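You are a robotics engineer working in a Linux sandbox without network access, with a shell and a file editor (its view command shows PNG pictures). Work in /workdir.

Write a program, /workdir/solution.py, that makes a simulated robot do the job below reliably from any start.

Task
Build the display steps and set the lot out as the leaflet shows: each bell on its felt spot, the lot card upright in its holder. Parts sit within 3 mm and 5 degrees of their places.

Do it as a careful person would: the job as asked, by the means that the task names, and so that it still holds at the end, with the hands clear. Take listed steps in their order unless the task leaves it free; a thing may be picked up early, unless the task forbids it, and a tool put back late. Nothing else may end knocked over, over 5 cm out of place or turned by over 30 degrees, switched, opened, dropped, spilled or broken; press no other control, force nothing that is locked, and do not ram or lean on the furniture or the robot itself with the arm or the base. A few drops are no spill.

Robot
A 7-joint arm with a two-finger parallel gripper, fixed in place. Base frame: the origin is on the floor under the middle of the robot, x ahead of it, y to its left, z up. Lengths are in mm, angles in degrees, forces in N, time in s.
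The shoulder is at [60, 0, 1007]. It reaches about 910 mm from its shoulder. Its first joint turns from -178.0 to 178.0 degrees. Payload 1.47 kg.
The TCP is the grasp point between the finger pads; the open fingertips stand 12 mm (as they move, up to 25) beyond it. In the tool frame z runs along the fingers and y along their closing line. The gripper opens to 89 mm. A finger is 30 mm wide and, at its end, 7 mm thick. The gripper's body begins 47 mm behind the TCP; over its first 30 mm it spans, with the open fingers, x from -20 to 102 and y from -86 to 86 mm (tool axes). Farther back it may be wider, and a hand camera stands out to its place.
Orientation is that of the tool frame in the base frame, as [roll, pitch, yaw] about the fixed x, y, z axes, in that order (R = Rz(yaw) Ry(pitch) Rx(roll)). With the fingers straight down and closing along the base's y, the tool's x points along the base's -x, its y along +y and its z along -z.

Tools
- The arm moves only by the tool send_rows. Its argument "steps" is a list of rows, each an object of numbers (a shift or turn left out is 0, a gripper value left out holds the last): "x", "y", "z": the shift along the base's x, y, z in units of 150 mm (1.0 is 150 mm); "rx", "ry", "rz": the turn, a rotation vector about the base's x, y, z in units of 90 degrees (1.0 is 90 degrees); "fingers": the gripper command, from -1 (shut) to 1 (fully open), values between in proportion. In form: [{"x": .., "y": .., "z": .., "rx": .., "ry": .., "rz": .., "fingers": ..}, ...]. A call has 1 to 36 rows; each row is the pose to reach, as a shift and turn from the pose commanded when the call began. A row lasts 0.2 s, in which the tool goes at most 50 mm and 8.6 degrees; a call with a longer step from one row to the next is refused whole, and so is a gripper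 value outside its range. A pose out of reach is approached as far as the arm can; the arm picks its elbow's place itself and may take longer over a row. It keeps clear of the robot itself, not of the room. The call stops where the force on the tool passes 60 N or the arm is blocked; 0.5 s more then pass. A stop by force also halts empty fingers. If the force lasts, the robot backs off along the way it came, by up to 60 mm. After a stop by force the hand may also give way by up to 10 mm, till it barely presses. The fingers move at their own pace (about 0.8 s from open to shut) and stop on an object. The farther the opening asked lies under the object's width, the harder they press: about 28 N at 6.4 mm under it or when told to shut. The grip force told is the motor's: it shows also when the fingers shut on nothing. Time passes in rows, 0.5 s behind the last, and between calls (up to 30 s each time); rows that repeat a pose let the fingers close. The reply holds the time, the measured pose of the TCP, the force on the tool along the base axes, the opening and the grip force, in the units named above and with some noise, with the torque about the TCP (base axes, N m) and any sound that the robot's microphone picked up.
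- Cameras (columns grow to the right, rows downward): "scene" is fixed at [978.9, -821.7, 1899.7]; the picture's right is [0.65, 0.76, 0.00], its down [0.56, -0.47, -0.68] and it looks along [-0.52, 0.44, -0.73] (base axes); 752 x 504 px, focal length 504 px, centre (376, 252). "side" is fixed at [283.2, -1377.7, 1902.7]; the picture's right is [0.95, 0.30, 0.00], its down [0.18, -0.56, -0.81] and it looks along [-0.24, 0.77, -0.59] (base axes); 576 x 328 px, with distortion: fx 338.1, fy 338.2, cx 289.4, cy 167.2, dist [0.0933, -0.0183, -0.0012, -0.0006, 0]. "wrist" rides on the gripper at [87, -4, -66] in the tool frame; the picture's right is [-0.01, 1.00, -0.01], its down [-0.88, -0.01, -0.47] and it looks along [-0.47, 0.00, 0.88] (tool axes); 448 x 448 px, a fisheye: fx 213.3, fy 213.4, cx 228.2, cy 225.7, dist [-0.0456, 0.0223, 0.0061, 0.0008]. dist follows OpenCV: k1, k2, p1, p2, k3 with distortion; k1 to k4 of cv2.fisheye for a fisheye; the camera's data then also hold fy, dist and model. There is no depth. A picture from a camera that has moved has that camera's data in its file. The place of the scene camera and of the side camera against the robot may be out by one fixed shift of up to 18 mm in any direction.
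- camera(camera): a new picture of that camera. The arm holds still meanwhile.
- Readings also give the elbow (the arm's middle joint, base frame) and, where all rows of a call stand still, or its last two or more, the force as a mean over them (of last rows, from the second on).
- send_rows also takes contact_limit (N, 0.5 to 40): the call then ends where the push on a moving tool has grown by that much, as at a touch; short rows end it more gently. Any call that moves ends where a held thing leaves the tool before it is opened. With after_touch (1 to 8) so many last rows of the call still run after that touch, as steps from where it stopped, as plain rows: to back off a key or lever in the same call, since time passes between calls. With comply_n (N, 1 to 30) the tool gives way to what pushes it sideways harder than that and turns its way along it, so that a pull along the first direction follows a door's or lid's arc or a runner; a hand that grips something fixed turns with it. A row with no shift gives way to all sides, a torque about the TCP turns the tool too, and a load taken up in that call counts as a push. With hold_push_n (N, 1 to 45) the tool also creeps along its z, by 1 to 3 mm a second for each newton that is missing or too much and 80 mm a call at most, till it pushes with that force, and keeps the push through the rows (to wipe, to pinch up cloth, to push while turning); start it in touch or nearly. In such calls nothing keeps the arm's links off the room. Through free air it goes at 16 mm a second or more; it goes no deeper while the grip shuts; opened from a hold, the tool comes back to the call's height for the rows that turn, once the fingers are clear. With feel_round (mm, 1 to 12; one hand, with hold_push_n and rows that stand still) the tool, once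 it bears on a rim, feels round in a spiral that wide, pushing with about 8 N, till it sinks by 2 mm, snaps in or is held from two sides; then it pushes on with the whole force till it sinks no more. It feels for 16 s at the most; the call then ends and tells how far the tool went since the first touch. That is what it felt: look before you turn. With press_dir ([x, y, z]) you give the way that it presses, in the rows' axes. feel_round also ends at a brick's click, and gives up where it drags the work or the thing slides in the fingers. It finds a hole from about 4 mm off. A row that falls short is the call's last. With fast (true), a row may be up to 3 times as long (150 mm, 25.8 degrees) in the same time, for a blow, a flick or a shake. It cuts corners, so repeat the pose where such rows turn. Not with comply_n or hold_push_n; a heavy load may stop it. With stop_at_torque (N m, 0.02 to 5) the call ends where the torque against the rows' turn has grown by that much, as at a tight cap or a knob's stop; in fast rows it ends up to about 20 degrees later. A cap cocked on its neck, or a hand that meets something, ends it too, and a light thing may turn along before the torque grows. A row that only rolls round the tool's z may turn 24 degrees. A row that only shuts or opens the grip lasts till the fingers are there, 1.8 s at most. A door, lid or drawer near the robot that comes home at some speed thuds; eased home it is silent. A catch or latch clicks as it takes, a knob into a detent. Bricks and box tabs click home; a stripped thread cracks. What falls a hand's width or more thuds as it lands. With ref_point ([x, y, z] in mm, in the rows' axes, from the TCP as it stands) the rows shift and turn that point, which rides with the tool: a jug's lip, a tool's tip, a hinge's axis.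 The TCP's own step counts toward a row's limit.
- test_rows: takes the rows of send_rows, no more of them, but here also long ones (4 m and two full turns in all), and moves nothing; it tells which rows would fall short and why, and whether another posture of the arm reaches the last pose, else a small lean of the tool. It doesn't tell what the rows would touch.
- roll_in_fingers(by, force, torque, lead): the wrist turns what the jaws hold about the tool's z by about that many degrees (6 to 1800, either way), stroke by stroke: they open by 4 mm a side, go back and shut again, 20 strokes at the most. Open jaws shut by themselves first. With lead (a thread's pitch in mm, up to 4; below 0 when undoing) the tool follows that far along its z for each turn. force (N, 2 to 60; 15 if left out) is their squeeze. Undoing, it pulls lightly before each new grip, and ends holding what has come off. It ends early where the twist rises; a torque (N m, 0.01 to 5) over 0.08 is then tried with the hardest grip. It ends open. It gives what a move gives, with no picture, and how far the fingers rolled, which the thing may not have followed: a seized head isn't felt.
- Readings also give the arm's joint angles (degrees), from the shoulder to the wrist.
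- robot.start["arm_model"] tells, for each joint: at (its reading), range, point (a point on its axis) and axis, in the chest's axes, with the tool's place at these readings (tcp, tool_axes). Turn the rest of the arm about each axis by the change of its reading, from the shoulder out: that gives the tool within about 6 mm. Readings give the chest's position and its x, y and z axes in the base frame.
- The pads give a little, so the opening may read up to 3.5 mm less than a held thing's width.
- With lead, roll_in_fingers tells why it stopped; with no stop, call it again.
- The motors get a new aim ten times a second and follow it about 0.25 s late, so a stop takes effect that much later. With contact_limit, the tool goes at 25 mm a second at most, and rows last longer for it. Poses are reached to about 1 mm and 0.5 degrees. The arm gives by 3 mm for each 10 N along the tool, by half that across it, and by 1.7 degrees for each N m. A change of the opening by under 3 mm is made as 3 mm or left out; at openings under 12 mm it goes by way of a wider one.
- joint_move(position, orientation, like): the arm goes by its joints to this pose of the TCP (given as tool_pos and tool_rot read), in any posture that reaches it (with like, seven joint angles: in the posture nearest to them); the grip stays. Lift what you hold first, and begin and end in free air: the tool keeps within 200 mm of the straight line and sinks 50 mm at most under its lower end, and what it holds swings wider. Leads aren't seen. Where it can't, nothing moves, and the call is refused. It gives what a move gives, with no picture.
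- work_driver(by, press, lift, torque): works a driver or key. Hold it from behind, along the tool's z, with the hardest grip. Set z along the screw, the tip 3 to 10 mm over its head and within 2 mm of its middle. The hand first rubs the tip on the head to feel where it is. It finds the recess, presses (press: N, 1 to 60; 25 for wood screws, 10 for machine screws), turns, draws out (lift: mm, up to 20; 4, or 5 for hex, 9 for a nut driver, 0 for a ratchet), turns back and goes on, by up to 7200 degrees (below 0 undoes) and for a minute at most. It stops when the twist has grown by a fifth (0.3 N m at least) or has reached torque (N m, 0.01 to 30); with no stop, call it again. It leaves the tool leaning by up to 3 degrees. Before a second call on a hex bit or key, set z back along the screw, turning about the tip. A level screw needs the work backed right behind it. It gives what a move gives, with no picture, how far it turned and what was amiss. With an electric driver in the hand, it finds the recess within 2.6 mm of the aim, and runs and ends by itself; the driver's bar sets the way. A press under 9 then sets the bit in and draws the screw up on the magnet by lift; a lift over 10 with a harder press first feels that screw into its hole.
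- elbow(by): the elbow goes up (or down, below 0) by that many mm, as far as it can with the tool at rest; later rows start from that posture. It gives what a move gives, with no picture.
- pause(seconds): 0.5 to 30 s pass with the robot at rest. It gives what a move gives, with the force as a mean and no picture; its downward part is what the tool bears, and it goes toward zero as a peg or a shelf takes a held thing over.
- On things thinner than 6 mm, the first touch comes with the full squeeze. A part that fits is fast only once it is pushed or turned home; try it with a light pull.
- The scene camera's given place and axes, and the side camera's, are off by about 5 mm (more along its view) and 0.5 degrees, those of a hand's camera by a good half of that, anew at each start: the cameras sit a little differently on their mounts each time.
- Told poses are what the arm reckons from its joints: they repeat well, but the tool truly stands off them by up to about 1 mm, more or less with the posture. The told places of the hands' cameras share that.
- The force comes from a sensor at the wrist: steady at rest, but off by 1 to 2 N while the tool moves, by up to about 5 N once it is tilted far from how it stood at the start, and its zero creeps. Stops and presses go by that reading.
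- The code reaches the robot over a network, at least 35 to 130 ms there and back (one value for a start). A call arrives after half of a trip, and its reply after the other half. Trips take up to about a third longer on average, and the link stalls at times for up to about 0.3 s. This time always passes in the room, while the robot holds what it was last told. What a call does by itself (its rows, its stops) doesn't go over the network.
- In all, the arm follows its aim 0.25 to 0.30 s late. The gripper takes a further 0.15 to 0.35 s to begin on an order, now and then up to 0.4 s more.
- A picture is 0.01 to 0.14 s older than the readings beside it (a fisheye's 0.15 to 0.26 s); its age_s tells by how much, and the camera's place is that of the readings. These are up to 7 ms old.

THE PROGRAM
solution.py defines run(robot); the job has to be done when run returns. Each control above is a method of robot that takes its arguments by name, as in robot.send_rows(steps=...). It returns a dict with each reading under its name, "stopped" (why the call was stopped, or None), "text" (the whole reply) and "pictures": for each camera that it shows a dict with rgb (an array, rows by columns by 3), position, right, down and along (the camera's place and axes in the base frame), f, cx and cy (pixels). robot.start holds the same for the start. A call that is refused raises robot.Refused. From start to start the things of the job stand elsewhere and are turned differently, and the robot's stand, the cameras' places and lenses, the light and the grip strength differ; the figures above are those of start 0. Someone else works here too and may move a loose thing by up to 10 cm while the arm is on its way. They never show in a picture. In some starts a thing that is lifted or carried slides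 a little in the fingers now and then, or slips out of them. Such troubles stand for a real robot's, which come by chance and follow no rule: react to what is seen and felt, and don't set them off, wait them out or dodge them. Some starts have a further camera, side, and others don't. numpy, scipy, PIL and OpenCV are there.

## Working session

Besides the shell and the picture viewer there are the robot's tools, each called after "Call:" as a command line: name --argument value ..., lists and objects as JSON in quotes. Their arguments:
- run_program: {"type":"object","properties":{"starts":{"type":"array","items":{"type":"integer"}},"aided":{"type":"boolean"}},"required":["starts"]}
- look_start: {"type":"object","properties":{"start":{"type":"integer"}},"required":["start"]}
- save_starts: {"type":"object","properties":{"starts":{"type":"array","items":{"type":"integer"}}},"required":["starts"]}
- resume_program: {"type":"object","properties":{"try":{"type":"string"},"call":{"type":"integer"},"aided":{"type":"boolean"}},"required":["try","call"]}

Start 0 reads:
time_s: 0.0
tool_pos: [429.0, -172.0, 995.5]
tool_rot: [-179.9, -0.1, -179.7]
contact_force: [-0.2, -0.1, 0.0]
wrist_torque: [0.01, -0.03, 0.0]
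grip_width: 88.8
finger_force: 0.1
joint angles: [-36.2, -13.1, 10.4, 125.8, 2.4, 67.2, 152.6]
elbow: [53.1, 17.1, 1304.1]
chest position: [0.1, 0.2, 1007.1]
chest axes: [[1.0, -0.0002, 0.0], [0.0002, 1.0, 0.0], [0.0, 0.0, 1.0]]
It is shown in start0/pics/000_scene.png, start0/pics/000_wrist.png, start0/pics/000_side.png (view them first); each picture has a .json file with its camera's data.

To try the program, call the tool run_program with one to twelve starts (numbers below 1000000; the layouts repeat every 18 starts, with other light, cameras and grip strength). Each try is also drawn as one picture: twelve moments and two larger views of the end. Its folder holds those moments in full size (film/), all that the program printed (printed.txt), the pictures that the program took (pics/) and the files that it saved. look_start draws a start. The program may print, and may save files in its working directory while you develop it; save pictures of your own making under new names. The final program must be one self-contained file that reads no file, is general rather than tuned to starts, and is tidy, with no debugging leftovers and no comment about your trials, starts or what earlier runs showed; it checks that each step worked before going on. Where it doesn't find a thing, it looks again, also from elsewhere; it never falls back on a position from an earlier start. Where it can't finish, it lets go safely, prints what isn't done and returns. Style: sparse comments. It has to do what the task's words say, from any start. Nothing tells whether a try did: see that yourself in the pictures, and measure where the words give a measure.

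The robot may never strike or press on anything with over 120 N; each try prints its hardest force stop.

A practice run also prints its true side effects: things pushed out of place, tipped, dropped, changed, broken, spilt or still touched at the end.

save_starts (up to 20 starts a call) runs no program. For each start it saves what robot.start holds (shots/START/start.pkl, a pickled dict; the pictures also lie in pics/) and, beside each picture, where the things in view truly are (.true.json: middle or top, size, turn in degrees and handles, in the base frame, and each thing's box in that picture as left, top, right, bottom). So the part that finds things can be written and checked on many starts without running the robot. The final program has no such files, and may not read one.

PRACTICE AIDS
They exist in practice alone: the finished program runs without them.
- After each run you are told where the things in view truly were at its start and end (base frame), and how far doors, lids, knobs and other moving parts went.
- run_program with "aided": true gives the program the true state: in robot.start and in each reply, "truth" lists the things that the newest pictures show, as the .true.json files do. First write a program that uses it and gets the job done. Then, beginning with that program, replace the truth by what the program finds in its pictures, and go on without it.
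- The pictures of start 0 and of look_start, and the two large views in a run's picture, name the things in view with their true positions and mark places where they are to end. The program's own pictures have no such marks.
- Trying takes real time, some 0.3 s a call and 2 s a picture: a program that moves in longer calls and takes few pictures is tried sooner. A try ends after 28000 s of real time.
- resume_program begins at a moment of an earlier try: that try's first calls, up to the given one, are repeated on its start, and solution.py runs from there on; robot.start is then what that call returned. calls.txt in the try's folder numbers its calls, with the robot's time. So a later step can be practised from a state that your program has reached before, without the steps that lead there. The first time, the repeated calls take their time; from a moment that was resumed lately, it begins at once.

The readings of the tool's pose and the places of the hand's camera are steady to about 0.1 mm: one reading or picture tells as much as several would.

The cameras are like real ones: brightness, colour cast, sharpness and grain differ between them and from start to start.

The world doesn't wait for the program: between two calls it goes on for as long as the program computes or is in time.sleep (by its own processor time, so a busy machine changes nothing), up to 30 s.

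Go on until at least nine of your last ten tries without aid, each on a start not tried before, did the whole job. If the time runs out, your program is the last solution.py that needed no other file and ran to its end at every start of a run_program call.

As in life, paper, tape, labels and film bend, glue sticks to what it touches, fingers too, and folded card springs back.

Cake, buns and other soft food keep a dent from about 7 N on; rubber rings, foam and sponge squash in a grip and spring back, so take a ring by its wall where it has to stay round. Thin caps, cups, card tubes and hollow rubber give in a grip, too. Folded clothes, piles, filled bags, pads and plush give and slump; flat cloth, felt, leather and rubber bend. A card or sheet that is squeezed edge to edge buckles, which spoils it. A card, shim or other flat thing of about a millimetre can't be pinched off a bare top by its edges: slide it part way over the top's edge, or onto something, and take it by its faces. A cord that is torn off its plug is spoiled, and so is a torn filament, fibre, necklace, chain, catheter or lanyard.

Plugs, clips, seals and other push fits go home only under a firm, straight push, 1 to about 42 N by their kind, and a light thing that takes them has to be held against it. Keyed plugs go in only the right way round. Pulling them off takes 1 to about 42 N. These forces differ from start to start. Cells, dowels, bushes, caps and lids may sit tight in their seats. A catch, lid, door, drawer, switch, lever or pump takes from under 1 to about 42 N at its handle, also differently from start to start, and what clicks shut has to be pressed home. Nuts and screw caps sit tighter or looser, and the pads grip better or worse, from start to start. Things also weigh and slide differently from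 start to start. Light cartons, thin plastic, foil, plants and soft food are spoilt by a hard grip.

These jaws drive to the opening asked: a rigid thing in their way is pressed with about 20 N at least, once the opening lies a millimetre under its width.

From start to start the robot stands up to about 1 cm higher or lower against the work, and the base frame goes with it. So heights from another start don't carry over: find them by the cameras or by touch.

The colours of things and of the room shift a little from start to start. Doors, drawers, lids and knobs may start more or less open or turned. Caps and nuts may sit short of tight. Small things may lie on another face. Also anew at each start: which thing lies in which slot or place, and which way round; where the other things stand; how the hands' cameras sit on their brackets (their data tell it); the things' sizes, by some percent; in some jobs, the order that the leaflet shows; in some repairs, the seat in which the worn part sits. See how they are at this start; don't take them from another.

```bash
cd /workdir; ls -laR . | head -50; for f in start0/pics/*.json; do echo $f; cat $f; echo; done; nproc; python3 -V
```

```text
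.:
total 16
drwxr-xr-x  4 agent agent 4096 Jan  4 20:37 .
drwxr-xr-x 22 root  root  4096 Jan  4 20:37 ..
drwxr-xr-x  2 agent agent 4096 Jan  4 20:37 pics
drwxr-xr-x  3 agent agent 4096 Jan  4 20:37 start0

./pics:
total 8
drwxr-xr-x 2 agent agent 4096 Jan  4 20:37 .
drwxr-xr-x 4 agent agent 4096 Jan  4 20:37 ..

./start0:
total 12
drwxr-xr-x 3 agent agent 4096 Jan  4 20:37 .
drwxr-xr-x 4 agent agent 4096 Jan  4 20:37 ..
drwxr-xr-x 2 agent agent 4096 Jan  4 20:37 pics

./start0/pics:
total 1096
drwxr-xr-x 2 agent agent   4096 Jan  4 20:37 .
drwxr-xr-x 3 agent agent   4096 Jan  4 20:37 ..
-rw-r--r-- 1 agent agent    196 Jan  1  1970 000_scene.json
-rw-r--r-- 1 agent agent 531539 Jan  1  1970 000_scene.png
-rw-r--r-- 1 agent agent    275 Jan  1  1970 000_side.json
-rw-r--r-- 1 agent agent 301725 Jan  1  1970 000_side.png
-rw-r--r-- 1 agent agent    268 Jan  1  1970 000_wrist.json
-rw-r--r-- 1 agent agent 263754 Jan  1  1970 000_wrist.png
start0/pics/000_scene.json
{"position": [978.9, -821.7, 1899.7], "right": [0.6467, 0.7627, 0.0], "down": [0.5581, -0.4733, -0.6815], "along": [-0.5198, 0.4408, -0.7318], "f": 503.7, "cx": 376.0, "cy": 252.0, "age_s": 0.032}
start0/pics/000_side.json
{"position": [283.2, -1377.7, 1902.7], "right": [0.9533, 0.302, 0.0], "down": [0.1779, -0.5616, -0.8081], "along": [-0.244, 0.7704, -0.5891], "f": 338.1, "cx": 289.4, "cy": 167.2, "fy": 338.2, "dist": [0.0933, -0.0183, -0.0012, -0.0006, 0], "model": "radial", "age_s": 0.018}
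start0/pics/000_wrist.json
{"position": [341.9, -176.3, 1061.8], "right": [0.0079, 1.0, 0.004], "down": [0.8826, -0.0088, 0.47], "along": [0.4701, -0.0002, -0.8827], "f": 213.3, "cx": 228.2, "cy": 225.7, "fy": 213.4, "dist": [-0.0456, 0.0223, 0.0061, 0.0008], "model": "fisheye", "age_s": 0.214}
2
Python 3.13.15
```

View /workdir/start0/pics/000_scene.png

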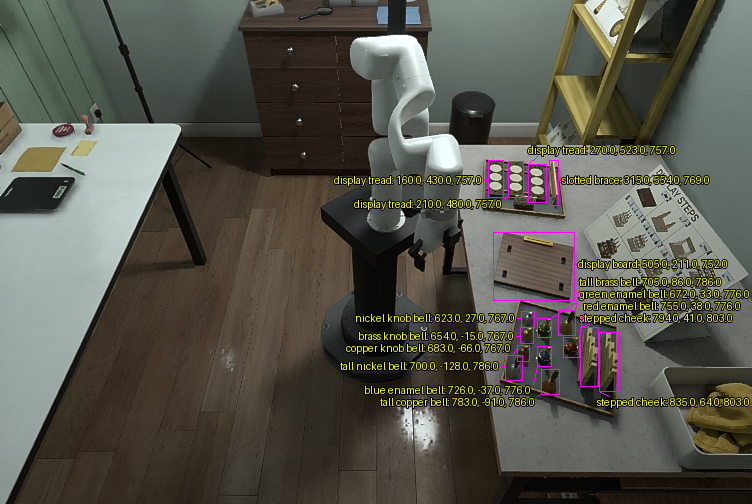

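View /workdir/start0/pics/000_wrist.png

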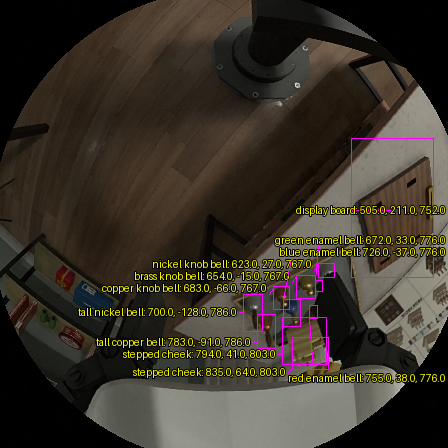

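View /workdir/start0/pics/000_side.png

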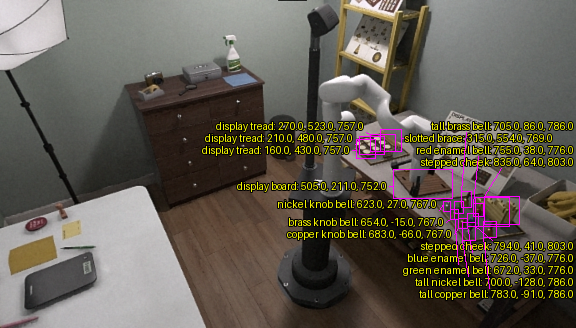

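Call:
save_starts --starts '[0,1,2,3,4,5,6,7,8,9,10,11,12,13,14,15,16,17]'

```text
shots/0: start.pkl, pics/000_scene.true.json, pics/000_wrist.true.json, pics/000_side.true.json
shots/1: start.pkl, pics/000_scene.true.json, pics/000_wrist.true.json, pics/000_side.true.json
shots/2: start.pkl, pics/000_scene.true.json, pics/000_wrist.true.json, pics/000_side.true.json
shots/3: start.pkl, pics/000_scene.true.json, pics/000_wrist.true.json, pics/000_side.true.json
shots/4: start.pkl, pics/000_scene.true.json, pics/000_wrist.true.json, pics/000_side.true.json
shots/5: start.pkl, pics/000_scene.true.json, pics/000_wrist.true.json, pics/000_side.true.json
shots/6: start.pkl, pics/000_scene.true.json, pics/000_wrist.true.json, pics/000_side.true.json
shots/7: start.pkl, pics/000_scene.true.json, pics/000_wrist.true.json, pics/000_side.true.json
shots/8: start.pkl, pics/000_scene.true.json, pics/000_wrist.true.json, pics/000_side.true.json
shots/9: start.pkl, pics/000_scene.true.json, pics/000_wrist.true.json, pics/000_side.true.json
shots/10: start.pkl, pics/000_scene.true.json, pics/000_wrist.true.json, pics/000_side.true.json
shots/11: start.pkl, pics/000_scene.true.json, pics/000_wrist.true.json, pics/000_side.true.json
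shots/12: start.pkl, pics/000_scene.true.json, pics/000_wrist.true.json, pics/000_side.true.json
shots/13: start.pkl, pics/000_scene.true.json, pics/000_wrist.true.json, pics/000_side.true.json
shots/14: start.pkl, pics/000_scene.true.json, pics/000_wrist.true.json, pics/000_side.true.json
shots/15: start.pkl, pics/000_scene.true.json, pics/000_wrist.true.json, pics/000_side.true.json
shots/16: start.pkl, pics/000_scene.true.json, pics/000_wrist.true.json, pics/000_side.true.json
shots/17: start.pkl, pics/000_scene.true.json, pics/000_wrist.true.json, pics/000_side.true.json
```

Call:
look_start --start 1

```text
time_s: 0.0
tool_pos: [457.6, -69.4, 1006.4]
tool_rot: [-180.0, 0.0, -179.9]
contact_force: [-0.1, -0.1, 0.1]
wrist_torque: [0.02, -0.01, 0.0]
grip_width: 88.7
finger_force: 0.0
joint angles: [-97.0, -49.9, 63.7, 121.6, 43.4, 87.3, 132.9]
elbow: [132.0, 201.9, 1213.0]
chest position: [0.0, 0.1, 1007.0]
chest axes: [[1.0, 0.0004, 0.0], [-0.0004, 1.0, 0.0], [0.0, 0.0, 1.0]]
pictures: runs/002_start1/pics/000_scene.png, runs/002_start1/pics/000_wrist.png, runs/002_start1/pics/000_side.png
```

```bash
cd /workdir; python3 -c "
import json
d=json.load(open('shots/0/pics/000_scene.true.json'))
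print(type(d))
for t in (d if isinstance(d,list) else d.items()): print(t)
import pickle
s=pickle.load(open('shots/0/start.pkl','rb'))
for k,v in s.items():
    if k!='pictures': print(k,v)
for k,v in s['pictures'].items(): print(k,{a:b for a,b in v.items() if a!='rgb'})
"; ls shots/0/pics; pip list 2>/dev/null; free -g; which gcc g++
```

```text
<class 'dict'>
('time_s', 0.0)
('things', [{'name': 'display board', 'centre': [505.0, 211.0, 752.0], 'size': [218.0, 210.0, 25.0], 'yaw': -148.0, 'tilt': 0, 'foot_top_z': [739.0, 765.0], 'box': [493, 232, 574, 300]}, {'name': 'stepped cheek', 'centre': [794.0, 41.0, 803.0], 'size': [12.0, 164.0, 116.0], 'yaw': -150.0, 'tilt': 0, 'foot_top_z': [745.0, 861.0], 'box': [580, 327, 598, 386]}, {'name': 'stepped cheek', 'centre': [835.0, 64.0, 803.0], 'size': [12.0, 164.0, 116.0], 'yaw': -150.0, 'tilt': 0, 'foot_top_z': [745.0, 861.0], 'box': [599, 332, 618, 391]}, {'name': 'slotted brace', 'centre': [315.0, 554.0, 769.0], 'size': [195.0, 6.0, 48.0], 'yaw': 130.0, 'tilt': 0, 'foot_top_z': [745.0, 793.0], 'box': [549, 160, 558, 205]}, {'name': 'display tread', 'centre': [160.0, 430.0, 757.0], 'size': [195.0, 51.0, 9.0], 'yaw': 130.0, 'tilt': 0, 'foot_top_z': [753.0, 762.0], 'box': [488, 160, 503, 197]}, {'name': 'display tread', 'centre': [210.0, 480.0, 757.0], 'size': [195.0, 51.0, 9.0], 'yaw': 129.0, 'tilt': 0, 'foot_top_z': [753.0, 762.0], 'box': [508, 161, 523, 197]}, {'name': 'display tread', 'centre': [270.0, 523.0, 757.0], 'size': [195.0, 51.0, 9.0], 'yaw': 130.0, 'tilt': 0, 'foot_top_z': [753.0, 762.0], 'box': [528, 164, 546, 202]}, {'name': 'brass knob bell', 'centre': [654.0, -15.0, 767.0], 'size': [33.0, 31.0, 43.0], 'yaw': 107.0, 'tilt': 0, 'foot_top_z': [745.0, 788.0], 'box': [520, 327, 533, 343]}, {'name': 'nickel knob bell',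 'centre': [623.0, 27.0, 767.0], 'size': [33.0, 31.0, 43.0], 'yaw': 78.0, 'tilt': 0, 'foot_top_z': [745.0, 788.0], 'box': [521, 311, 534, 327]}, {'name': 'copper knob bell', 'centre': [683.0, -66.0, 767.0], 'size': [33.0, 31.0, 43.0], 'yaw': -21.0, 'tilt': 0, 'foot_top_z': [745.0, 788.0], 'box': [517, 345, 529, 361]}, {'name': 'blue enamel bell', 'centre': [726.0, -37.0, 776.0], 'size': [35.0, 33.0, 61.0], 'yaw': 97.0, 'tilt': 0, 'foot_top_z': [745.0, 807.0], 'box': [537, 346, 551, 366]}, {'name': 'red enamel bell', 'centre': [755.0, 38.0, 776.0], 'size': [35.0, 33.0, 61.0], 'yaw': -73.0, 'tilt': 0, 'foot_top_z': [745.0, 807.0], 'box': [563, 337, 579, 357]}, {'name': 'green enamel bell', 'centre': [672.0, 33.0, 776.0], 'size': [35.0, 33.0, 61.0], 'yaw': -34.0, 'tilt': 0, 'foot_top_z': [745.0, 807.0], 'box': [537, 318, 551, 337]}, {'name': 'tall nickel bell', 'centre': [700.0, -128.0, 786.0], 'size': [39.0, 37.0, 82.0], 'yaw': 88.0, 'tilt': 0, 'foot_top_z': [745.0, 827.0], 'box': [505, 355, 522, 380]}, {'name': 'tall copper bell', 'centre': [783.0, -91.0, 786.0], 'size': [39.0, 37.0, 82.0], 'yaw': 37.0, 'tilt': 0, 'foot_top_z': [745.0, 827.0], 'box': [541, 369, 559, 394]}, {'name': 'tall brass bell', 'centre': [705.0, 86.0, 786.0], 'size': [39.0, 37.0, 82.0], 'yaw': 81.0, 'tilt': 0, 'foot_top_z': [745.0, 827.0], 'box': [558, 310, 575, 335]}])
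stopped None
text time_s: 0.0
tool_pos: [429.0, -172.0, 995.5]
tool_rot: [-179.9, -0.1, -179.7]
contact_force: [-0.2, -0.1, 0.0]
wrist_torque: [0.01, -0.03, 0.0]
grip_width: 88.8
finger_force: 0.1
joint angles: [-36.2, -13.1, 10.4, 125.8, 2.4, 67.2, 152.6]
elbow: [53.1, 17.1, 1304.1]
chest position: [0.1, 0.2, 1007.1]
chest axes: [[1.0, -0.0002, 0.0], [0.0002, 1.0, 0.0], [0.0, 0.0, 1.0]]
time_s 0.0
tool_pos [429.0, -172.0, 995.5]
tool_rot [-179.9, -0.1, -179.7]
contact_force [-0.2, -0.1, 0.0]
wrist_torque [0.01, -0.03, 0.0]
grip_width 88.8
finger_force 0.1
joint angles [-36.2, -13.1, 10.4, 125.8, 2.4, 67.2, 152.6]
elbow [53.1, 17.1, 1304.1]
chest position [0.1, 0.2, 1007.1]
chest axes [[1.0, -0.0002, 0.0], [0.0002, 1.0, 0.0], [0.0, 0.0, 1.0]]
arm_model {'at': [-36.21, -13.12, 10.38, 125.79, 2.42, 67.23, 152.6], 'range': [[-175.0, 175.0], [-116.0, 118.0], [-175.0, 175.0], [-3.0, 181.0], [-175.0, 175.0], [-95.0, 178.0], [-175.0, 175.0]], 'point': [[60.0, 0.0, 0.0], [60.0, 0.0, 0.0], [6.3, 39.3, 285.4], [52.5, 17.2, 297.1], [361.9, -137.1, 235.4], [361.9, -137.1, 235.4], [429.3, -171.8, 138.3]], 'axis': [[0.0, 0.0, 1.0], [0.5907, 0.8069, 0.0], [-0.1831, 0.134, 0.9739], [0.4395, 0.8973, -0.0409], [0.8204, -0.4195, -0.3885], [0.4545, 0.8907, -0.0019], [-0.0023, -0.001, -1.0]], 'slides': [False, False, False, False, False, False, False], 'tcp': [429.0, -171.9, -11.5], 'tool_axes': [[-1.0, -0.0063, 0.0023], [-0.0063, 1.0, -0.001], [-0.0023, -0.001, -1.0]]}
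scene {'position': array([ 978.9, -821.7, 1899.7]), 'right': array([0.6467, 0.7627, 0.    ]), 'down': array([ 0.5581, -0.4733, -0.6815]), 'along': array([-0.5198,  0.4408, -0.7318]), 'f': 503.7, 'cx': 376.0, 'cy': 252.0, 'age_s': 0.032}
wrist {'position': array([ 341.9, -176.3, 1061.8]), 'right': array([0.0079, 1.    , 0.004 ]), 'down': array([ 0.8826, -0.0088,  0.47  ]), 'along': array([ 4.701e-01, -2.000e-04, -8.827e-01]), 'f': 213.3, 'cx': 228.2, 'cy': 225.7, 'fy': 213.4, 'dist': array([-0.0456,  0.0223,  0.0061,  0.0008]), 'model': 'fisheye', 'age_s': 0.214}
side {'position': array([  283.2, -1377.7,  1902.7]), 'right': array([0.9533, 0.302 , 0.    ]), 'down': array([ 0.1779, -0.5616, -0.8081]), 'along': array([-0.244 ,  0.7704, -0.5891]), 'f': 338.1, 'cx': 289.4, 'cy': 167.2, 'fy': 338.2, 'dist': array([ 0.0933, -0.0183, -0.0012, -0.0006,  0.    ]), 'model': 'radial', 'age_s': 0.018}
000_scene.json
000_scene.png
000_scene.true.json
000_side.json
000_side.png
000_side.true.json
000_wrist.json
000_wrist.png
000_wrist.true.json
               total        used        free      shared  buff/cache   available
Mem:               3           0           3           0           0           3
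Swap:              0           0           0which: no gcc in (/usr/local/sbin:/usr/local/bin:/usr/sbin:/usr/bin:/sbin:/bin)
which: no g++ in (/usr/local/sbin:/usr/local/bin:/usr/sbin:/usr/bin:/sbin:/bin)
```

View /workdir/runs/002_start1/pics/000_scene.png

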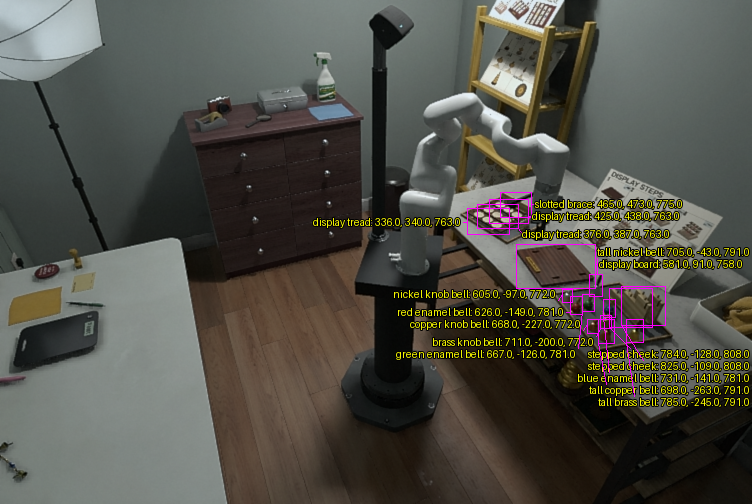

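```bash
cd /workdir; mkdir -p dev out; cat > dev/common.py <<'E'
import numpy as np, cv2, json, pickle, glob, os
def load_start(i): return pickle.load(open(f'/workdir/shots/{i}/start.pkl','rb'))
def truth(i):
    out=[]
    for c in ('scene','side','wrist'):
        p=f'/workdir/shots/{i}/pics/000_{c}.true.json'
        if os.path.exists(p):
            for t in json.load(open(p))['things']:
                if not any(o['name']==t['name'] and o['centre']==t['centre'] for o in out): out.append(t)
    return out
def loadpic(p):
    d=json.load(open(p.replace('.png','.json')))
    for k in ('position','right','down','along','dist'):
        if k in d: d[k]=np.array(d[k],float)
    d['rgb']=cv2.imread(p)[:,:,::-1].copy()
    return d
def project(pic,P):
    P=np.asarray(P,float); d=P-pic['position']
    x,y,z=d@pic['right'],d@pic['down'],d@pic['along']
    m=pic.get('model')
    if m=='fisheye':
        r=np.hypot(x,y)+1e-9; th=np.arctan2(r,z); k=pic['dist']; t2=th*th
        td=th*(1+t2*(k[0]+t2*(k[1]+t2*(k[2]+t2*k[3])))); a,b=x/r*td,y/r*td
    else:
        a,b=x/z,y/z
        if m=='radial':
            k=pic['dist']; r2=a*a+b*b; g=1+r2*(k[0]+r2*(k[1]+r2*k[4]))
            a,b=a*g+2*k[2]*a*b+k[3]*(r2+2*a*a), b*g+k[2]*(r2+2*b*b)+2*k[3]*a*b
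    return np.stack([pic['cx']+pic['f']*a,pic['cy']+pic.get('fy',pic['f'])*b],-1)
def rect(pic,o,u,v,w,h,s=1.0):
    a,b=np.meshgrid((np.arange(int(w*s))+.5)/s-w/2,(np.arange(int(h*s))+.5)/s-h/2)
    P=np.array(o,float)+a[...,None]*np.array(u,float)+b[...,None]*np.array(v,float)
    q=project(pic,P).astype(np.float32)
    return cv2.remap(pic['rgb'],q[...,0],q[...,1],cv2.INTER_CUBIC)
def save(n,im): cv2.imwrite('/workdir/out/'+n,im[:,:,::-1] if im.ndim==3 else im)
def grid(ims,c):
    ims=list(ims)
    while len(ims)%c: ims.append(np.zeros_like(ims[0]))
    return np.vstack([np.hstack(ims[i:i+c]) for i in range(0,len(ims),c)])
E
cd dev; python3 -c "
from common import *
ims=[]
for i in range(18):
    s=load_start(i); T=truth(i)
    print(i,s['tool_pos'],s['pictures']['scene']['position'],s['pictures']['scene']['f'],s['pictures']['scene']['rgb'].shape,s['pictures']['wrist']['f'],s['pictures']['wrist']['rgb'].shape,len(T),list(s['pictures']))
    for t in T:
        if 'bell' not in t['name']: print('    ',t['name'],t['centre'],t['size'],t['yaw'],t['tilt'])
    im=rect(s['pictures']['scene'],[500,0,750],[0,-1,0],[-1,0,0],1800,1200,0.35)
    cv2.putText(im,str(i),(5,20),0,.7,(255,255,0),2)
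    ims.append(im)
save('a.png',grid(ims[:9],3));save('b.png',grid(ims[9:],3))
s=load_start(0)
save('c.png',cv2.resize(s['pictures']['scene']['rgb'][140:430,460:752],None,fx=4,fy=4,interpolation=cv2.INTER_CUBIC))
"; python3 -c "import cv2,scipy,numpy;print(cv2.__version__,scipy.__version__,numpy.__version__)"
```

```text
0 [429.0, -172.0, 995.5] [ 978.9 -821.7 1899.7] 503.7 (504, 752, 3) 213.3 (448, 448, 3) 16 ['scene', 'wrist', 'side']
     display board [505.0, 211.0, 752.0] [218.0, 210.0, 25.0] -148.0 0
     stepped cheek [794.0, 41.0, 803.0] [12.0, 164.0, 116.0] -150.0 0
     stepped cheek [835.0, 64.0, 803.0] [12.0, 164.0, 116.0] -150.0 0
     slotted brace [315.0, 554.0, 769.0] [195.0, 6.0, 48.0] 130.0 0
     display tread [160.0, 430.0, 757.0] [195.0, 51.0, 9.0] 130.0 0
     display tread [210.0, 480.0, 757.0] [195.0, 51.0, 9.0] 129.0 0
     display tread [270.0, 523.0, 757.0] [195.0, 51.0, 9.0] 130.0 0
1 [457.6, -69.4, 1006.4] [  172.2 -1403.6  1851.2] 475.0 (504, 752, 3) 209.6 (448, 448, 3) 16 ['scene', 'wrist', 'side']
     display board [581.0, 91.0, 758.0] [213.0, 205.0, 25.0] -68.0 0
     stepped cheek [784.0, -128.0, 808.0] [11.0, 160.0, 113.0] -156.0 0
     stepped cheek [825.0, -109.0, 808.0] [11.0, 160.0, 113.0] -156.0 0
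     slotted brace [465.0, 473.0, 775.0] [190.0, 6.0, 47.0] 136.0 0
     display tread [336.0, 340.0, 763.0] [190.0, 49.0, 9.0] 137.0 0
     display tread [376.0, 387.0, 763.0] [190.0, 49.0, 9.0] 136.0 0
     display tread [425.0, 438.0, 763.0] [190.0, 49.0, 9.0] 133.0 0
2 [456.1, 76.0, 1078.9] [  243.1 -1764.9  1914.1] 572.2 (504, 752, 3) 210.4 (448, 448, 3) 16 ['scene', 'wrist', 'side']
     display board [529.0, 221.0, 761.0] [214.0, 206.0, 25.0] 170.0 0
     stepped cheek [764.0, -40.0, 811.0] [11.0, 160.0, 114.0] -148.0 0
     stepped cheek [803.0, -16.0, 811.0] [11.0, 160.0, 114.0] -148.0 0
     slotted brace [380.0, 529.0, 778.0] [191.0, 6.0, 47.0] 138.0 0
     display tread [246.0, 387.0, 766.0] [191.0, 50.0, 9.0] 138.0 0
     display tread [293.0, 440.0, 766.0] [191.0, 50.0, 9.0] 139.0 0
     display tread [340.0, 492.0, 766.0] [191.0, 50.0, 9.0] 138.0 0
3 [418.5, 63.4, 1057.6] [ 938.6 -994.8 1721.2] 490.0 (504, 752, 3) 206.8 (448, 448, 3) 16 ['scene', 'wrist', 'side']
     display board [456.0, 367.0, 753.0] [208.0, 200.0, 24.0] -97.0 0
     stepped cheek [723.0, 209.0, 801.0] [11.0, 156.0, 110.0] -133.0 0
     stepped cheek [754.0, 241.0, 801.0] [11.0, 156.0, 110.0] -133.0 0
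     slotted brace [245.0, 627.0, 769.0] [185.0, 6.0, 45.0] 137.0 0
     display tread [113.0, 491.0, 758.0] [185.0, 48.0, 8.0] 137.0 0
     display tread [160.0, 541.0, 758.0] [185.0, 48.0, 8.0] 137.0 0
     display tread [208.0, 583.0, 758.0] [185.0, 48.0, 8.0] 137.0 0
4 [448.2, -290.3, 1014.9] [ 414.2 -893.6 2078.6] 491.8 (504, 752, 3) 210.3 (448, 448, 3) 16 ['scene', 'wrist', 'side']
     display board [486.0, 148.0, 751.0] [213.0, 206.0, 25.0] 59.0 0
     stepped cheek [684.0, -59.0, 801.0] [11.0, 160.0, 113.0] -135.0 0
     stepped cheek [716.0, -27.0, 801.0] [11.0, 160.0, 113.0] -135.0 0
     slotted brace [417.0, 472.0, 768.0] [191.0, 6.0, 47.0] 122.0 0
     display tread [250.0, 373.0, 756.0] [191.0, 50.0, 9.0] 122.0 0
     display tread [310.0, 410.0, 756.0] [191.0, 50.0, 9.0] 122.0 0
     display tread [373.0, 457.0, 756.0] [191.0, 50.0, 9.0] 119.0 0
5 [390.0, 36.5, 1071.3] [  122.8 -1749.1  1843.1] 563.0 (504, 752, 3) 200.1 (448, 448, 3) 16 ['scene', 'wrist', 'side']
     display board [477.0, 245.0, 747.0] [222.0, 214.0, 26.0] 123.0 0
     stepped cheek [701.0, 19.0, 799.0] [12.0, 166.0, 118.0] -132.0 0
     stepped cheek [733.0, 55.0, 799.0] [12.0, 166.0, 118.0] -132.0 0
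     slotted brace [300.0, 594.0, 764.0] [198.0, 6.0, 49.0] 137.0 0
     display tread [159.0, 450.0, 752.0] [198.0, 51.0, 9.0] -39.0 0
     display tread [209.0, 503.0, 752.0] [198.0, 51.0, 9.0] 137.0 0
     display tread [259.0, 557.0, 752.0] [198.0, 51.0, 9.0] 137.0 0
6 [328.5, 381.5, 1035.3] [ 920.  -787.5 1839.7] 495.0 (504, 752, 3) 217.4 (448, 448, 3) 16 ['scene', 'wrist', 'side']
     display board [373.0, 304.0, 745.0] [210.0, 203.0, 24.0] 11.0 0
     stepped cheek [672.0, 220.0, 794.0] [11.0, 158.0, 112.0] -121.0 0
     stepped cheek [695.0, 259.0, 794.0] [11.0, 158.0, 112.0] -121.0 0
     slotted brace [179.0, 654.0, 761.0] [188.0, 6.0, 46.0] 147.0 0
     display tread [70.0, 497.0, 750.0] [188.0, 49.0, 8.0] 142.0 0
     display tread [108.0, 555.0, 750.0] [188.0, 49.0, 8.0] 147.0 0
     display tread [141.0, 608.0, 750.0] [188.0, 49.0, 8.0] 147.0 0
7 [462.9, -11.7, 995.0] [ 798.   355.5 2028.1] 397.7 (504, 752, 3) 206.1 (448, 448, 3) 16 ['scene', 'wrist', 'side']
     display board [477.0, 209.0, 761.0] [207.0, 200.0, 24.0] 29.0 0
     stepped cheek [749.0, -4.0, 809.0] [11.0, 155.0, 110.0] -140.0 0
     stepped cheek [783.0, 24.0, 809.0] [11.0, 155.0, 110.0] -140.0 0
     slotted brace [385.0, 548.0, 777.0] [185.0, 6.0, 45.0] 136.0 0
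     display tread [263.0, 388.0, 766.0] [185.0, 48.0, 8.0] 141.0 0
     display tread [298.0, 448.0, 766.0] [185.0, 48.0, 8.0] 138.0 0
     display tread [344.0, 498.0, 766.0] [185.0, 48.0, 8.0] 138.0 0
8 [444.2, -133.6, 1008.7] [ 579.6 -863.5 2135.2] 483.7 (504, 752, 3) 195.2 (448, 448, 3) 16 ['scene', 'wrist', 'side']
     display board [516.0, 159.0, 751.0] [223.0, 215.0, 26.0] 36.0 0
     stepped cheek [774.0, -37.0, 803.0] [12.0, 168.0, 119.0] -127.0 0
     stepped cheek [803.0, 1.0, 803.0] [12.0, 168.0, 119.0] 53.0 0
     slotted brace [447.0, 517.0, 768.0] [199.0, 6.0, 49.0] 133.0 0
     display tread [296.0, 381.0, 756.0] [199.0, 52.0, 9.0] 133.0 0
     display tread [349.0, 432.0, 756.0] [199.0, 52.0, 9.0] 136.0 0
     display tread [415.0, 471.0, 756.0] [199.0, 52.0, 9.0] 138.0 0
9 [482.0, 51.0, 1047.4] [  341.1 -1547.   2170.8] 579.9 (504, 752, 3) 201.8 (448, 448, 3) 16 ['scene', 'wrist', 'side']
     display board [528.0, 132.0, 748.0] [207.0, 200.0, 24.0] 46.0 0
     stepped cheek [784.0, -62.0, 796.0] [11.0, 156.0, 110.0] -145.0 0
     stepped cheek [821.0, -37.0, 796.0] [11.0, 156.0, 110.0] -145.0 0
     slotted brace [374.0, 516.0, 764.0] [185.0, 6.0, 45.0] 148.0 0
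     display tread [263.0, 355.0, 753.0] [185.0, 48.0, 8.0] 148.0 0
     display tread [306.0, 416.0, 753.0] [185.0, 48.0, 8.0] 148.0 0
     display tread [351.0, 473.0, 753.0] [185.0, 48.0, 8.0] 143.0 0
10 [434.6, 310.2, 1016.6] [  237.1 -1240.   1942.9] 477.4 (504, 752, 3) 209.7 (448, 448, 3) 16 ['scene', 'wrist', 'side']
     display board [547.0, 83.0, 758.0] [219.0, 211.0, 25.0] -170.0 0
     stepped cheek [793.0, -125.0, 809.0] [12.0, 164.0, 116.0] -153.0 0
     stepped cheek [835.0, -103.0, 809.0] [12.0, 164.0, 116.0] -153.0 0
     slotted brace [513.0, 472.0, 775.0] [196.0, 6.0, 48.0] 109.0 0
     display tread [323.0, 411.0, 763.0] [196.0, 51.0, 9.0] 109.0 0
     display tread [387.0, 427.0, 763.0] [196.0, 51.0, 9.0] 109.0 0
     display tread [457.0, 453.0, 763.0] [196.0, 51.0, 9.0] 110.0 0
11 [452.8, 110.6, 997.3] [ 1344.8 -1382.8  2229.1] 692.4 (504, 752, 3) 206.9 (448, 448, 3) 16 ['scene', 'wrist', 'side']
     display board [435.0, 352.0, 755.0] [223.0, 215.0, 26.0] -23.0 0
     stepped cheek [736.0, 273.0, 808.0] [12.0, 167.0, 118.0] -123.0 0
     stepped cheek [761.0, 313.0, 808.0] [12.0, 167.0, 118.0] -123.0 0
     slotted brace [241.0, 675.0, 773.0] [199.0, 6.0, 49.0] 154.0 0
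     display tread [147.0, 495.0, 761.0] [199.0, 52.0, 9.0] 157.0 0
     display tread [179.0, 561.0, 761.0] [199.0, 52.0, 9.0] 154.0 0
     display tread [212.0, 627.0, 761.0] [199.0, 52.0, 9.0] 154.0 0
12 [266.4, 269.9, 1047.6] [  645.  -1172.1  1721.7] 507.1 (504, 752, 3) 218.4 (448, 448, 3) 16 ['scene', 'wrist', 'side']
     display board [435.0, 165.0, 761.0] [215.0, 208.0, 25.0] -125.0 0
     stepped cheek [687.0, -1.0, 812.0] [12.0, 161.0, 114.0] -132.0 0
     stepped cheek [718.0, 34.0, 812.0] [12.0, 161.0, 114.0] -132.0 0
     slotted brace [382.0, 506.0, 778.0] [192.0, 6.0, 47.0] 108.0 0
     display tread [195.0, 449.0, 767.0] [192.0, 50.0, 9.0] -69.0 0
     display tread [262.0, 471.0, 767.0] [192.0, 50.0, 9.0] 108.0 0
     display tread [338.0, 490.0, 767.0] [192.0, 50.0, 9.0] 107.0 0
13 [449.1, -112.6, 993.1] [ 760.  -661.  2119.5] 525.7 (504, 752, 3) 196.4 (448, 448, 3) 16 ['scene', 'wrist', 'side']
     display board [532.0, 232.0, 758.0] [220.0, 212.0, 26.0] -147.0 0
     stepped cheek [783.0, 71.0, 809.0] [12.0, 165.0, 117.0] -123.0 0
     stepped cheek [809.0, 111.0, 809.0] [12.0, 165.0, 117.0] -123.0 0
     slotted brace [427.0, 616.0, 775.0] [196.0, 6.0, 48.0] 127.0 0
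     display tread [265.0, 498.0, 763.0] [196.0, 51.0, 9.0] 127.0 0
     display tread [333.0, 533.0, 763.0] [196.0, 51.0, 9.0] 127.0 0
     display tread [384.0, 594.0, 763.0] [196.0, 51.0, 9.0] 129.0 0
14 [364.3, 144.7, 1035.9] [  396.9 -1750.9  1835.1] 569.9 (504, 752, 3) 194.8 (448, 448, 3) 16 ['scene', 'wrist', 'side']
     display board [483.0, 297.0, 743.0] [218.0, 211.0, 25.0] 140.0 0
     stepped cheek [735.0, 132.0, 794.0] [12.0, 164.0, 116.0] -121.0 0
     stepped cheek [759.0, 172.0, 794.0] [12.0, 164.0, 116.0] -121.0 0
     slotted brace [275.0, 589.0, 760.0] [195.0, 6.0, 48.0] 147.0 0
     display tread [172.0, 417.0, 748.0] [195.0, 51.0, 9.0] -28.0 0
     display tread [202.0, 485.0, 748.0] [195.0, 51.0, 9.0] 147.0 0
     display tread [241.0, 546.0, 748.0] [195.0, 51.0, 9.0] 147.0 0
15 [419.6, 330.5, 1038.0] [  691.7 -1312.5  2214.6] 620.6 (504, 752, 3) 205.5 (448, 448, 3) 16 ['scene', 'wrist', 'side']
     display board [531.0, 158.0, 758.0] [213.0, 205.0, 25.0] 77.0 0
     stepped cheek [738.0, -46.0, 808.0] [11.0, 159.0, 113.0] -128.0 0
     stepped cheek [766.0, -10.0, 808.0] [11.0, 159.0, 113.0] -128.0 0
     slotted brace [398.0, 498.0, 774.0] [190.0, 6.0, 46.0] 140.0 0
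     display tread [270.0, 352.0, 763.0] [190.0, 49.0, 9.0] 140.0 0
     display tread [315.0, 406.0, 763.0] [190.0, 49.0, 9.0] -41.0 0
     display tread [360.0, 460.0, 763.0] [190.0, 49.0, 9.0] 140.0 0
16 [465.0, 262.6, 1003.2] [  840.9 -1522.3  1946.7] 584.1 (504, 752, 3) 201.1 (448, 448, 3) 16 ['scene', 'wrist', 'side']
     display board [449.0, 229.0, 760.0] [208.0, 200.0, 24.0] -131.0 0
     stepped cheek [744.0, 154.0, 809.0] [11.0, 156.0, 110.0] -120.0 0
     stepped cheek [767.0, 193.0, 809.0] [11.0, 156.0, 110.0] -120.0 0
     slotted brace [283.0, 595.0, 776.0] [185.0, 6.0, 45.0] 141.0 0
     display tread [175.0, 446.0, 765.0] [185.0, 48.0, 8.0] 140.0 0
     display tread [203.0, 504.0, 765.0] [185.0, 48.0, 8.0] 141.0 0
     display tread [246.0, 557.0, 765.0] [185.0, 48.0, 8.0] 141.0 0
17 [444.0, -131.4, 1017.4] [  514.5 -1601.3  1852.2] 577.7 (504, 752, 3) 196.4 (448, 448, 3) 16 ['scene', 'wrist', 'side']
     display board [483.0, 278.0, 747.0] [212.0, 204.0, 25.0] 158.0 0
     stepped cheek [736.0, 116.0, 796.0] [11.0, 159.0, 112.0] -135.0 0
     stepped cheek [768.0, 148.0, 796.0] [11.0, 159.0, 112.0] -135.0 0
     slotted brace [360.0, 634.0, 763.0] [189.0, 6.0, 46.0] 128.0 0
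     display tread [205.0, 520.0, 752.0] [189.0, 49.0, 9.0] 128.0 0
     display tread [260.0, 562.0, 752.0] [189.0, 49.0, 9.0] 128.0 0
     display tread [315.0, 605.0, 752.0] [189.0, 49.0, 9.0] 128.0 0
4.12.0 1.16.1 2.3.5
```

View /workdir/out/a.png

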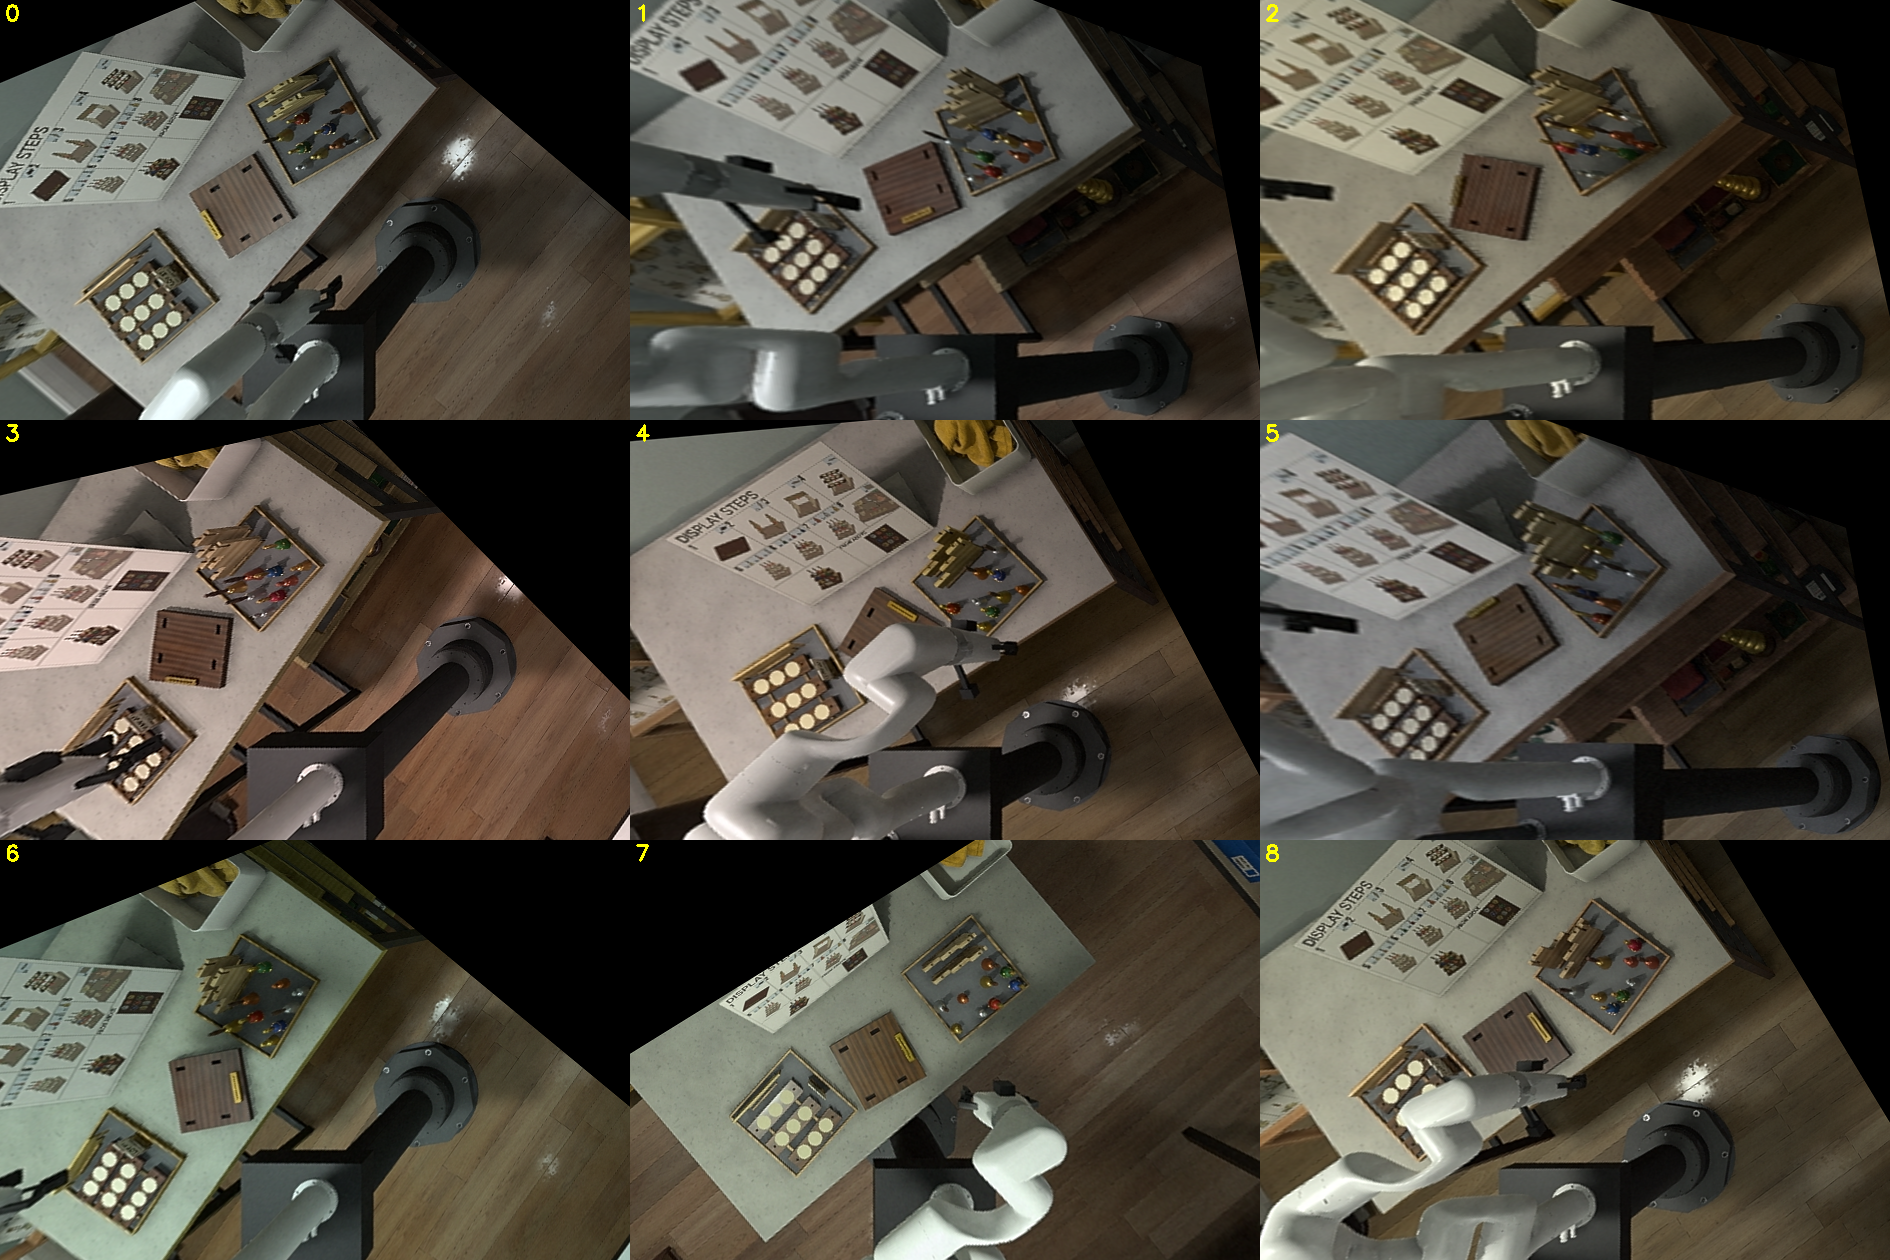

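View /workdir/out/c.png

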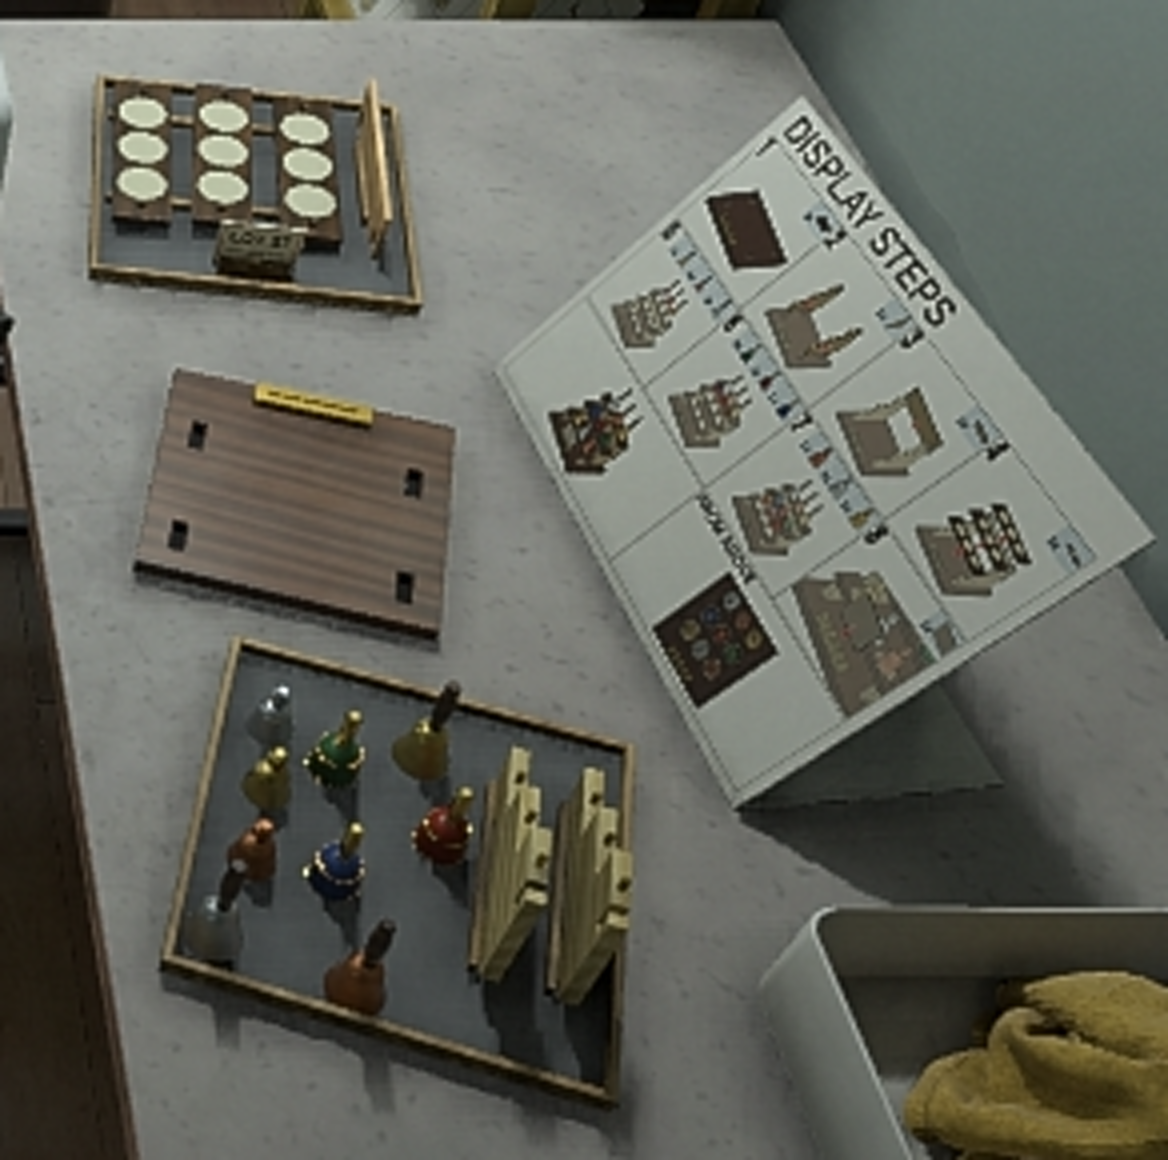

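```bash
cd /workdir; cat > dev/base0.py <<'E'
import numpy as np, cv2, pickle, json, os
from scipy.spatial.transform import Rotation as Rot
def Rz(a): return Rot.from_euler('z',a,degrees=True).as_matrix()
def down(a,tilt=0):
    # tool x (camera side) points to azimuth a
    return Rz(a)@np.diag([1.,-1,-1])@Rot.from_euler('y',tilt,degrees=True).as_matrix()
class Arm:
    def __init__(s,robot):
        s.r=robot; s.take(robot.start); s.f=1.0; s.n=0
    def take(s,o):
        s.o=o; s.p=np.array(o['tool_pos'],float); s.R=Rot.from_euler('xyz',o['tool_rot'],degrees=True).as_matrix()
        return o
    def rows(s,p,R,step=40,turn=8,rv=None):
        d=np.array(p,float)-s.p
        if rv is None: rv=Rot.from_matrix(R@s.R.T).as_rotvec(degrees=True)
        n=int(max(1,np.ceil(max(np.linalg.norm(d)/step,np.linalg.norm(rv)/turn))))
        return [dict(zip(('x','y','z','rx','ry','rz'),map(float,np.r_[d/150,rv/90]*k/n))) for k in range(1,n+1)]
    def go(s,p,R=None,step=40,**kw):
        R=s.R if R is None else R
        o=s.take(s.r.send_rows(steps=s.rows(p,R,step)[:36],**kw))
        print('go',np.round(p,1),'->',o['tool_pos'],o['tool_rot'],o['joint angles'],o['contact_force'],o['stopped'],list(o.get('pictures',{})),o['time_s'])
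        return o
    def jump(s,p,R,like=None):
        kw={} if like is None else dict(like=list(map(float,like)))
        o=s.take(s.r.joint_move(position=list(map(float,p)),orientation=list(map(float,Rot.from_matrix(R).as_euler('xyz',degrees=True))),**kw))
        print('jump',np.round(p,1),'->',o['tool_pos'],o['tool_rot'],o['joint angles'],o['stopped'],o['time_s'])
    def grip(s,w):
        o=s.take(s.r.send_rows(steps=[dict(fingers=float(np.clip(w/44.5-1,-1,1)))]))
        print('grip',w,o['grip_width'],o['finger_force'],o['time_s']); return o
    def look(s,cam='wrist'):
        o=s.r.camera(camera=cam); return o['pictures'][cam]
E
cat dev/base0.py > solution.py; cat >> solution.py <<'E'
def run(robot):
    print(os.getcwd(), os.path.exists('/workdir/dev/common.py'))
    a=Arm(robot)
    T=robot.start['truth']; print(T)
    o=a.go([450,100,1050],down(120)); print(o['text'])
    a.go([480,200,1000],down(30))
    def cam(p,az,tilt):
        R=down(az,tilt); a.go(np.array(p)-R@np.array([87,-4,-66.]),R); a.look()
    cam([505,211,1050],30,20)
    cam([505,211,920],30,20)
    cam([260,460,1050],60,20)
    cam([260,460,950],60,20)
    cam([500,200,1100],20,20)
    cam([730,0,1100],0,20)
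    cam([700,0,980],0,20)
    cam([810,50,1000],0,20)
    cam([700,0,1100],110,0)
    cam([600,300,1100],190,-10)
    cam([600,330,1050],215,-20)
    print(robot.camera(camera='scene')['text'])
E
```

```text
(no output)
```

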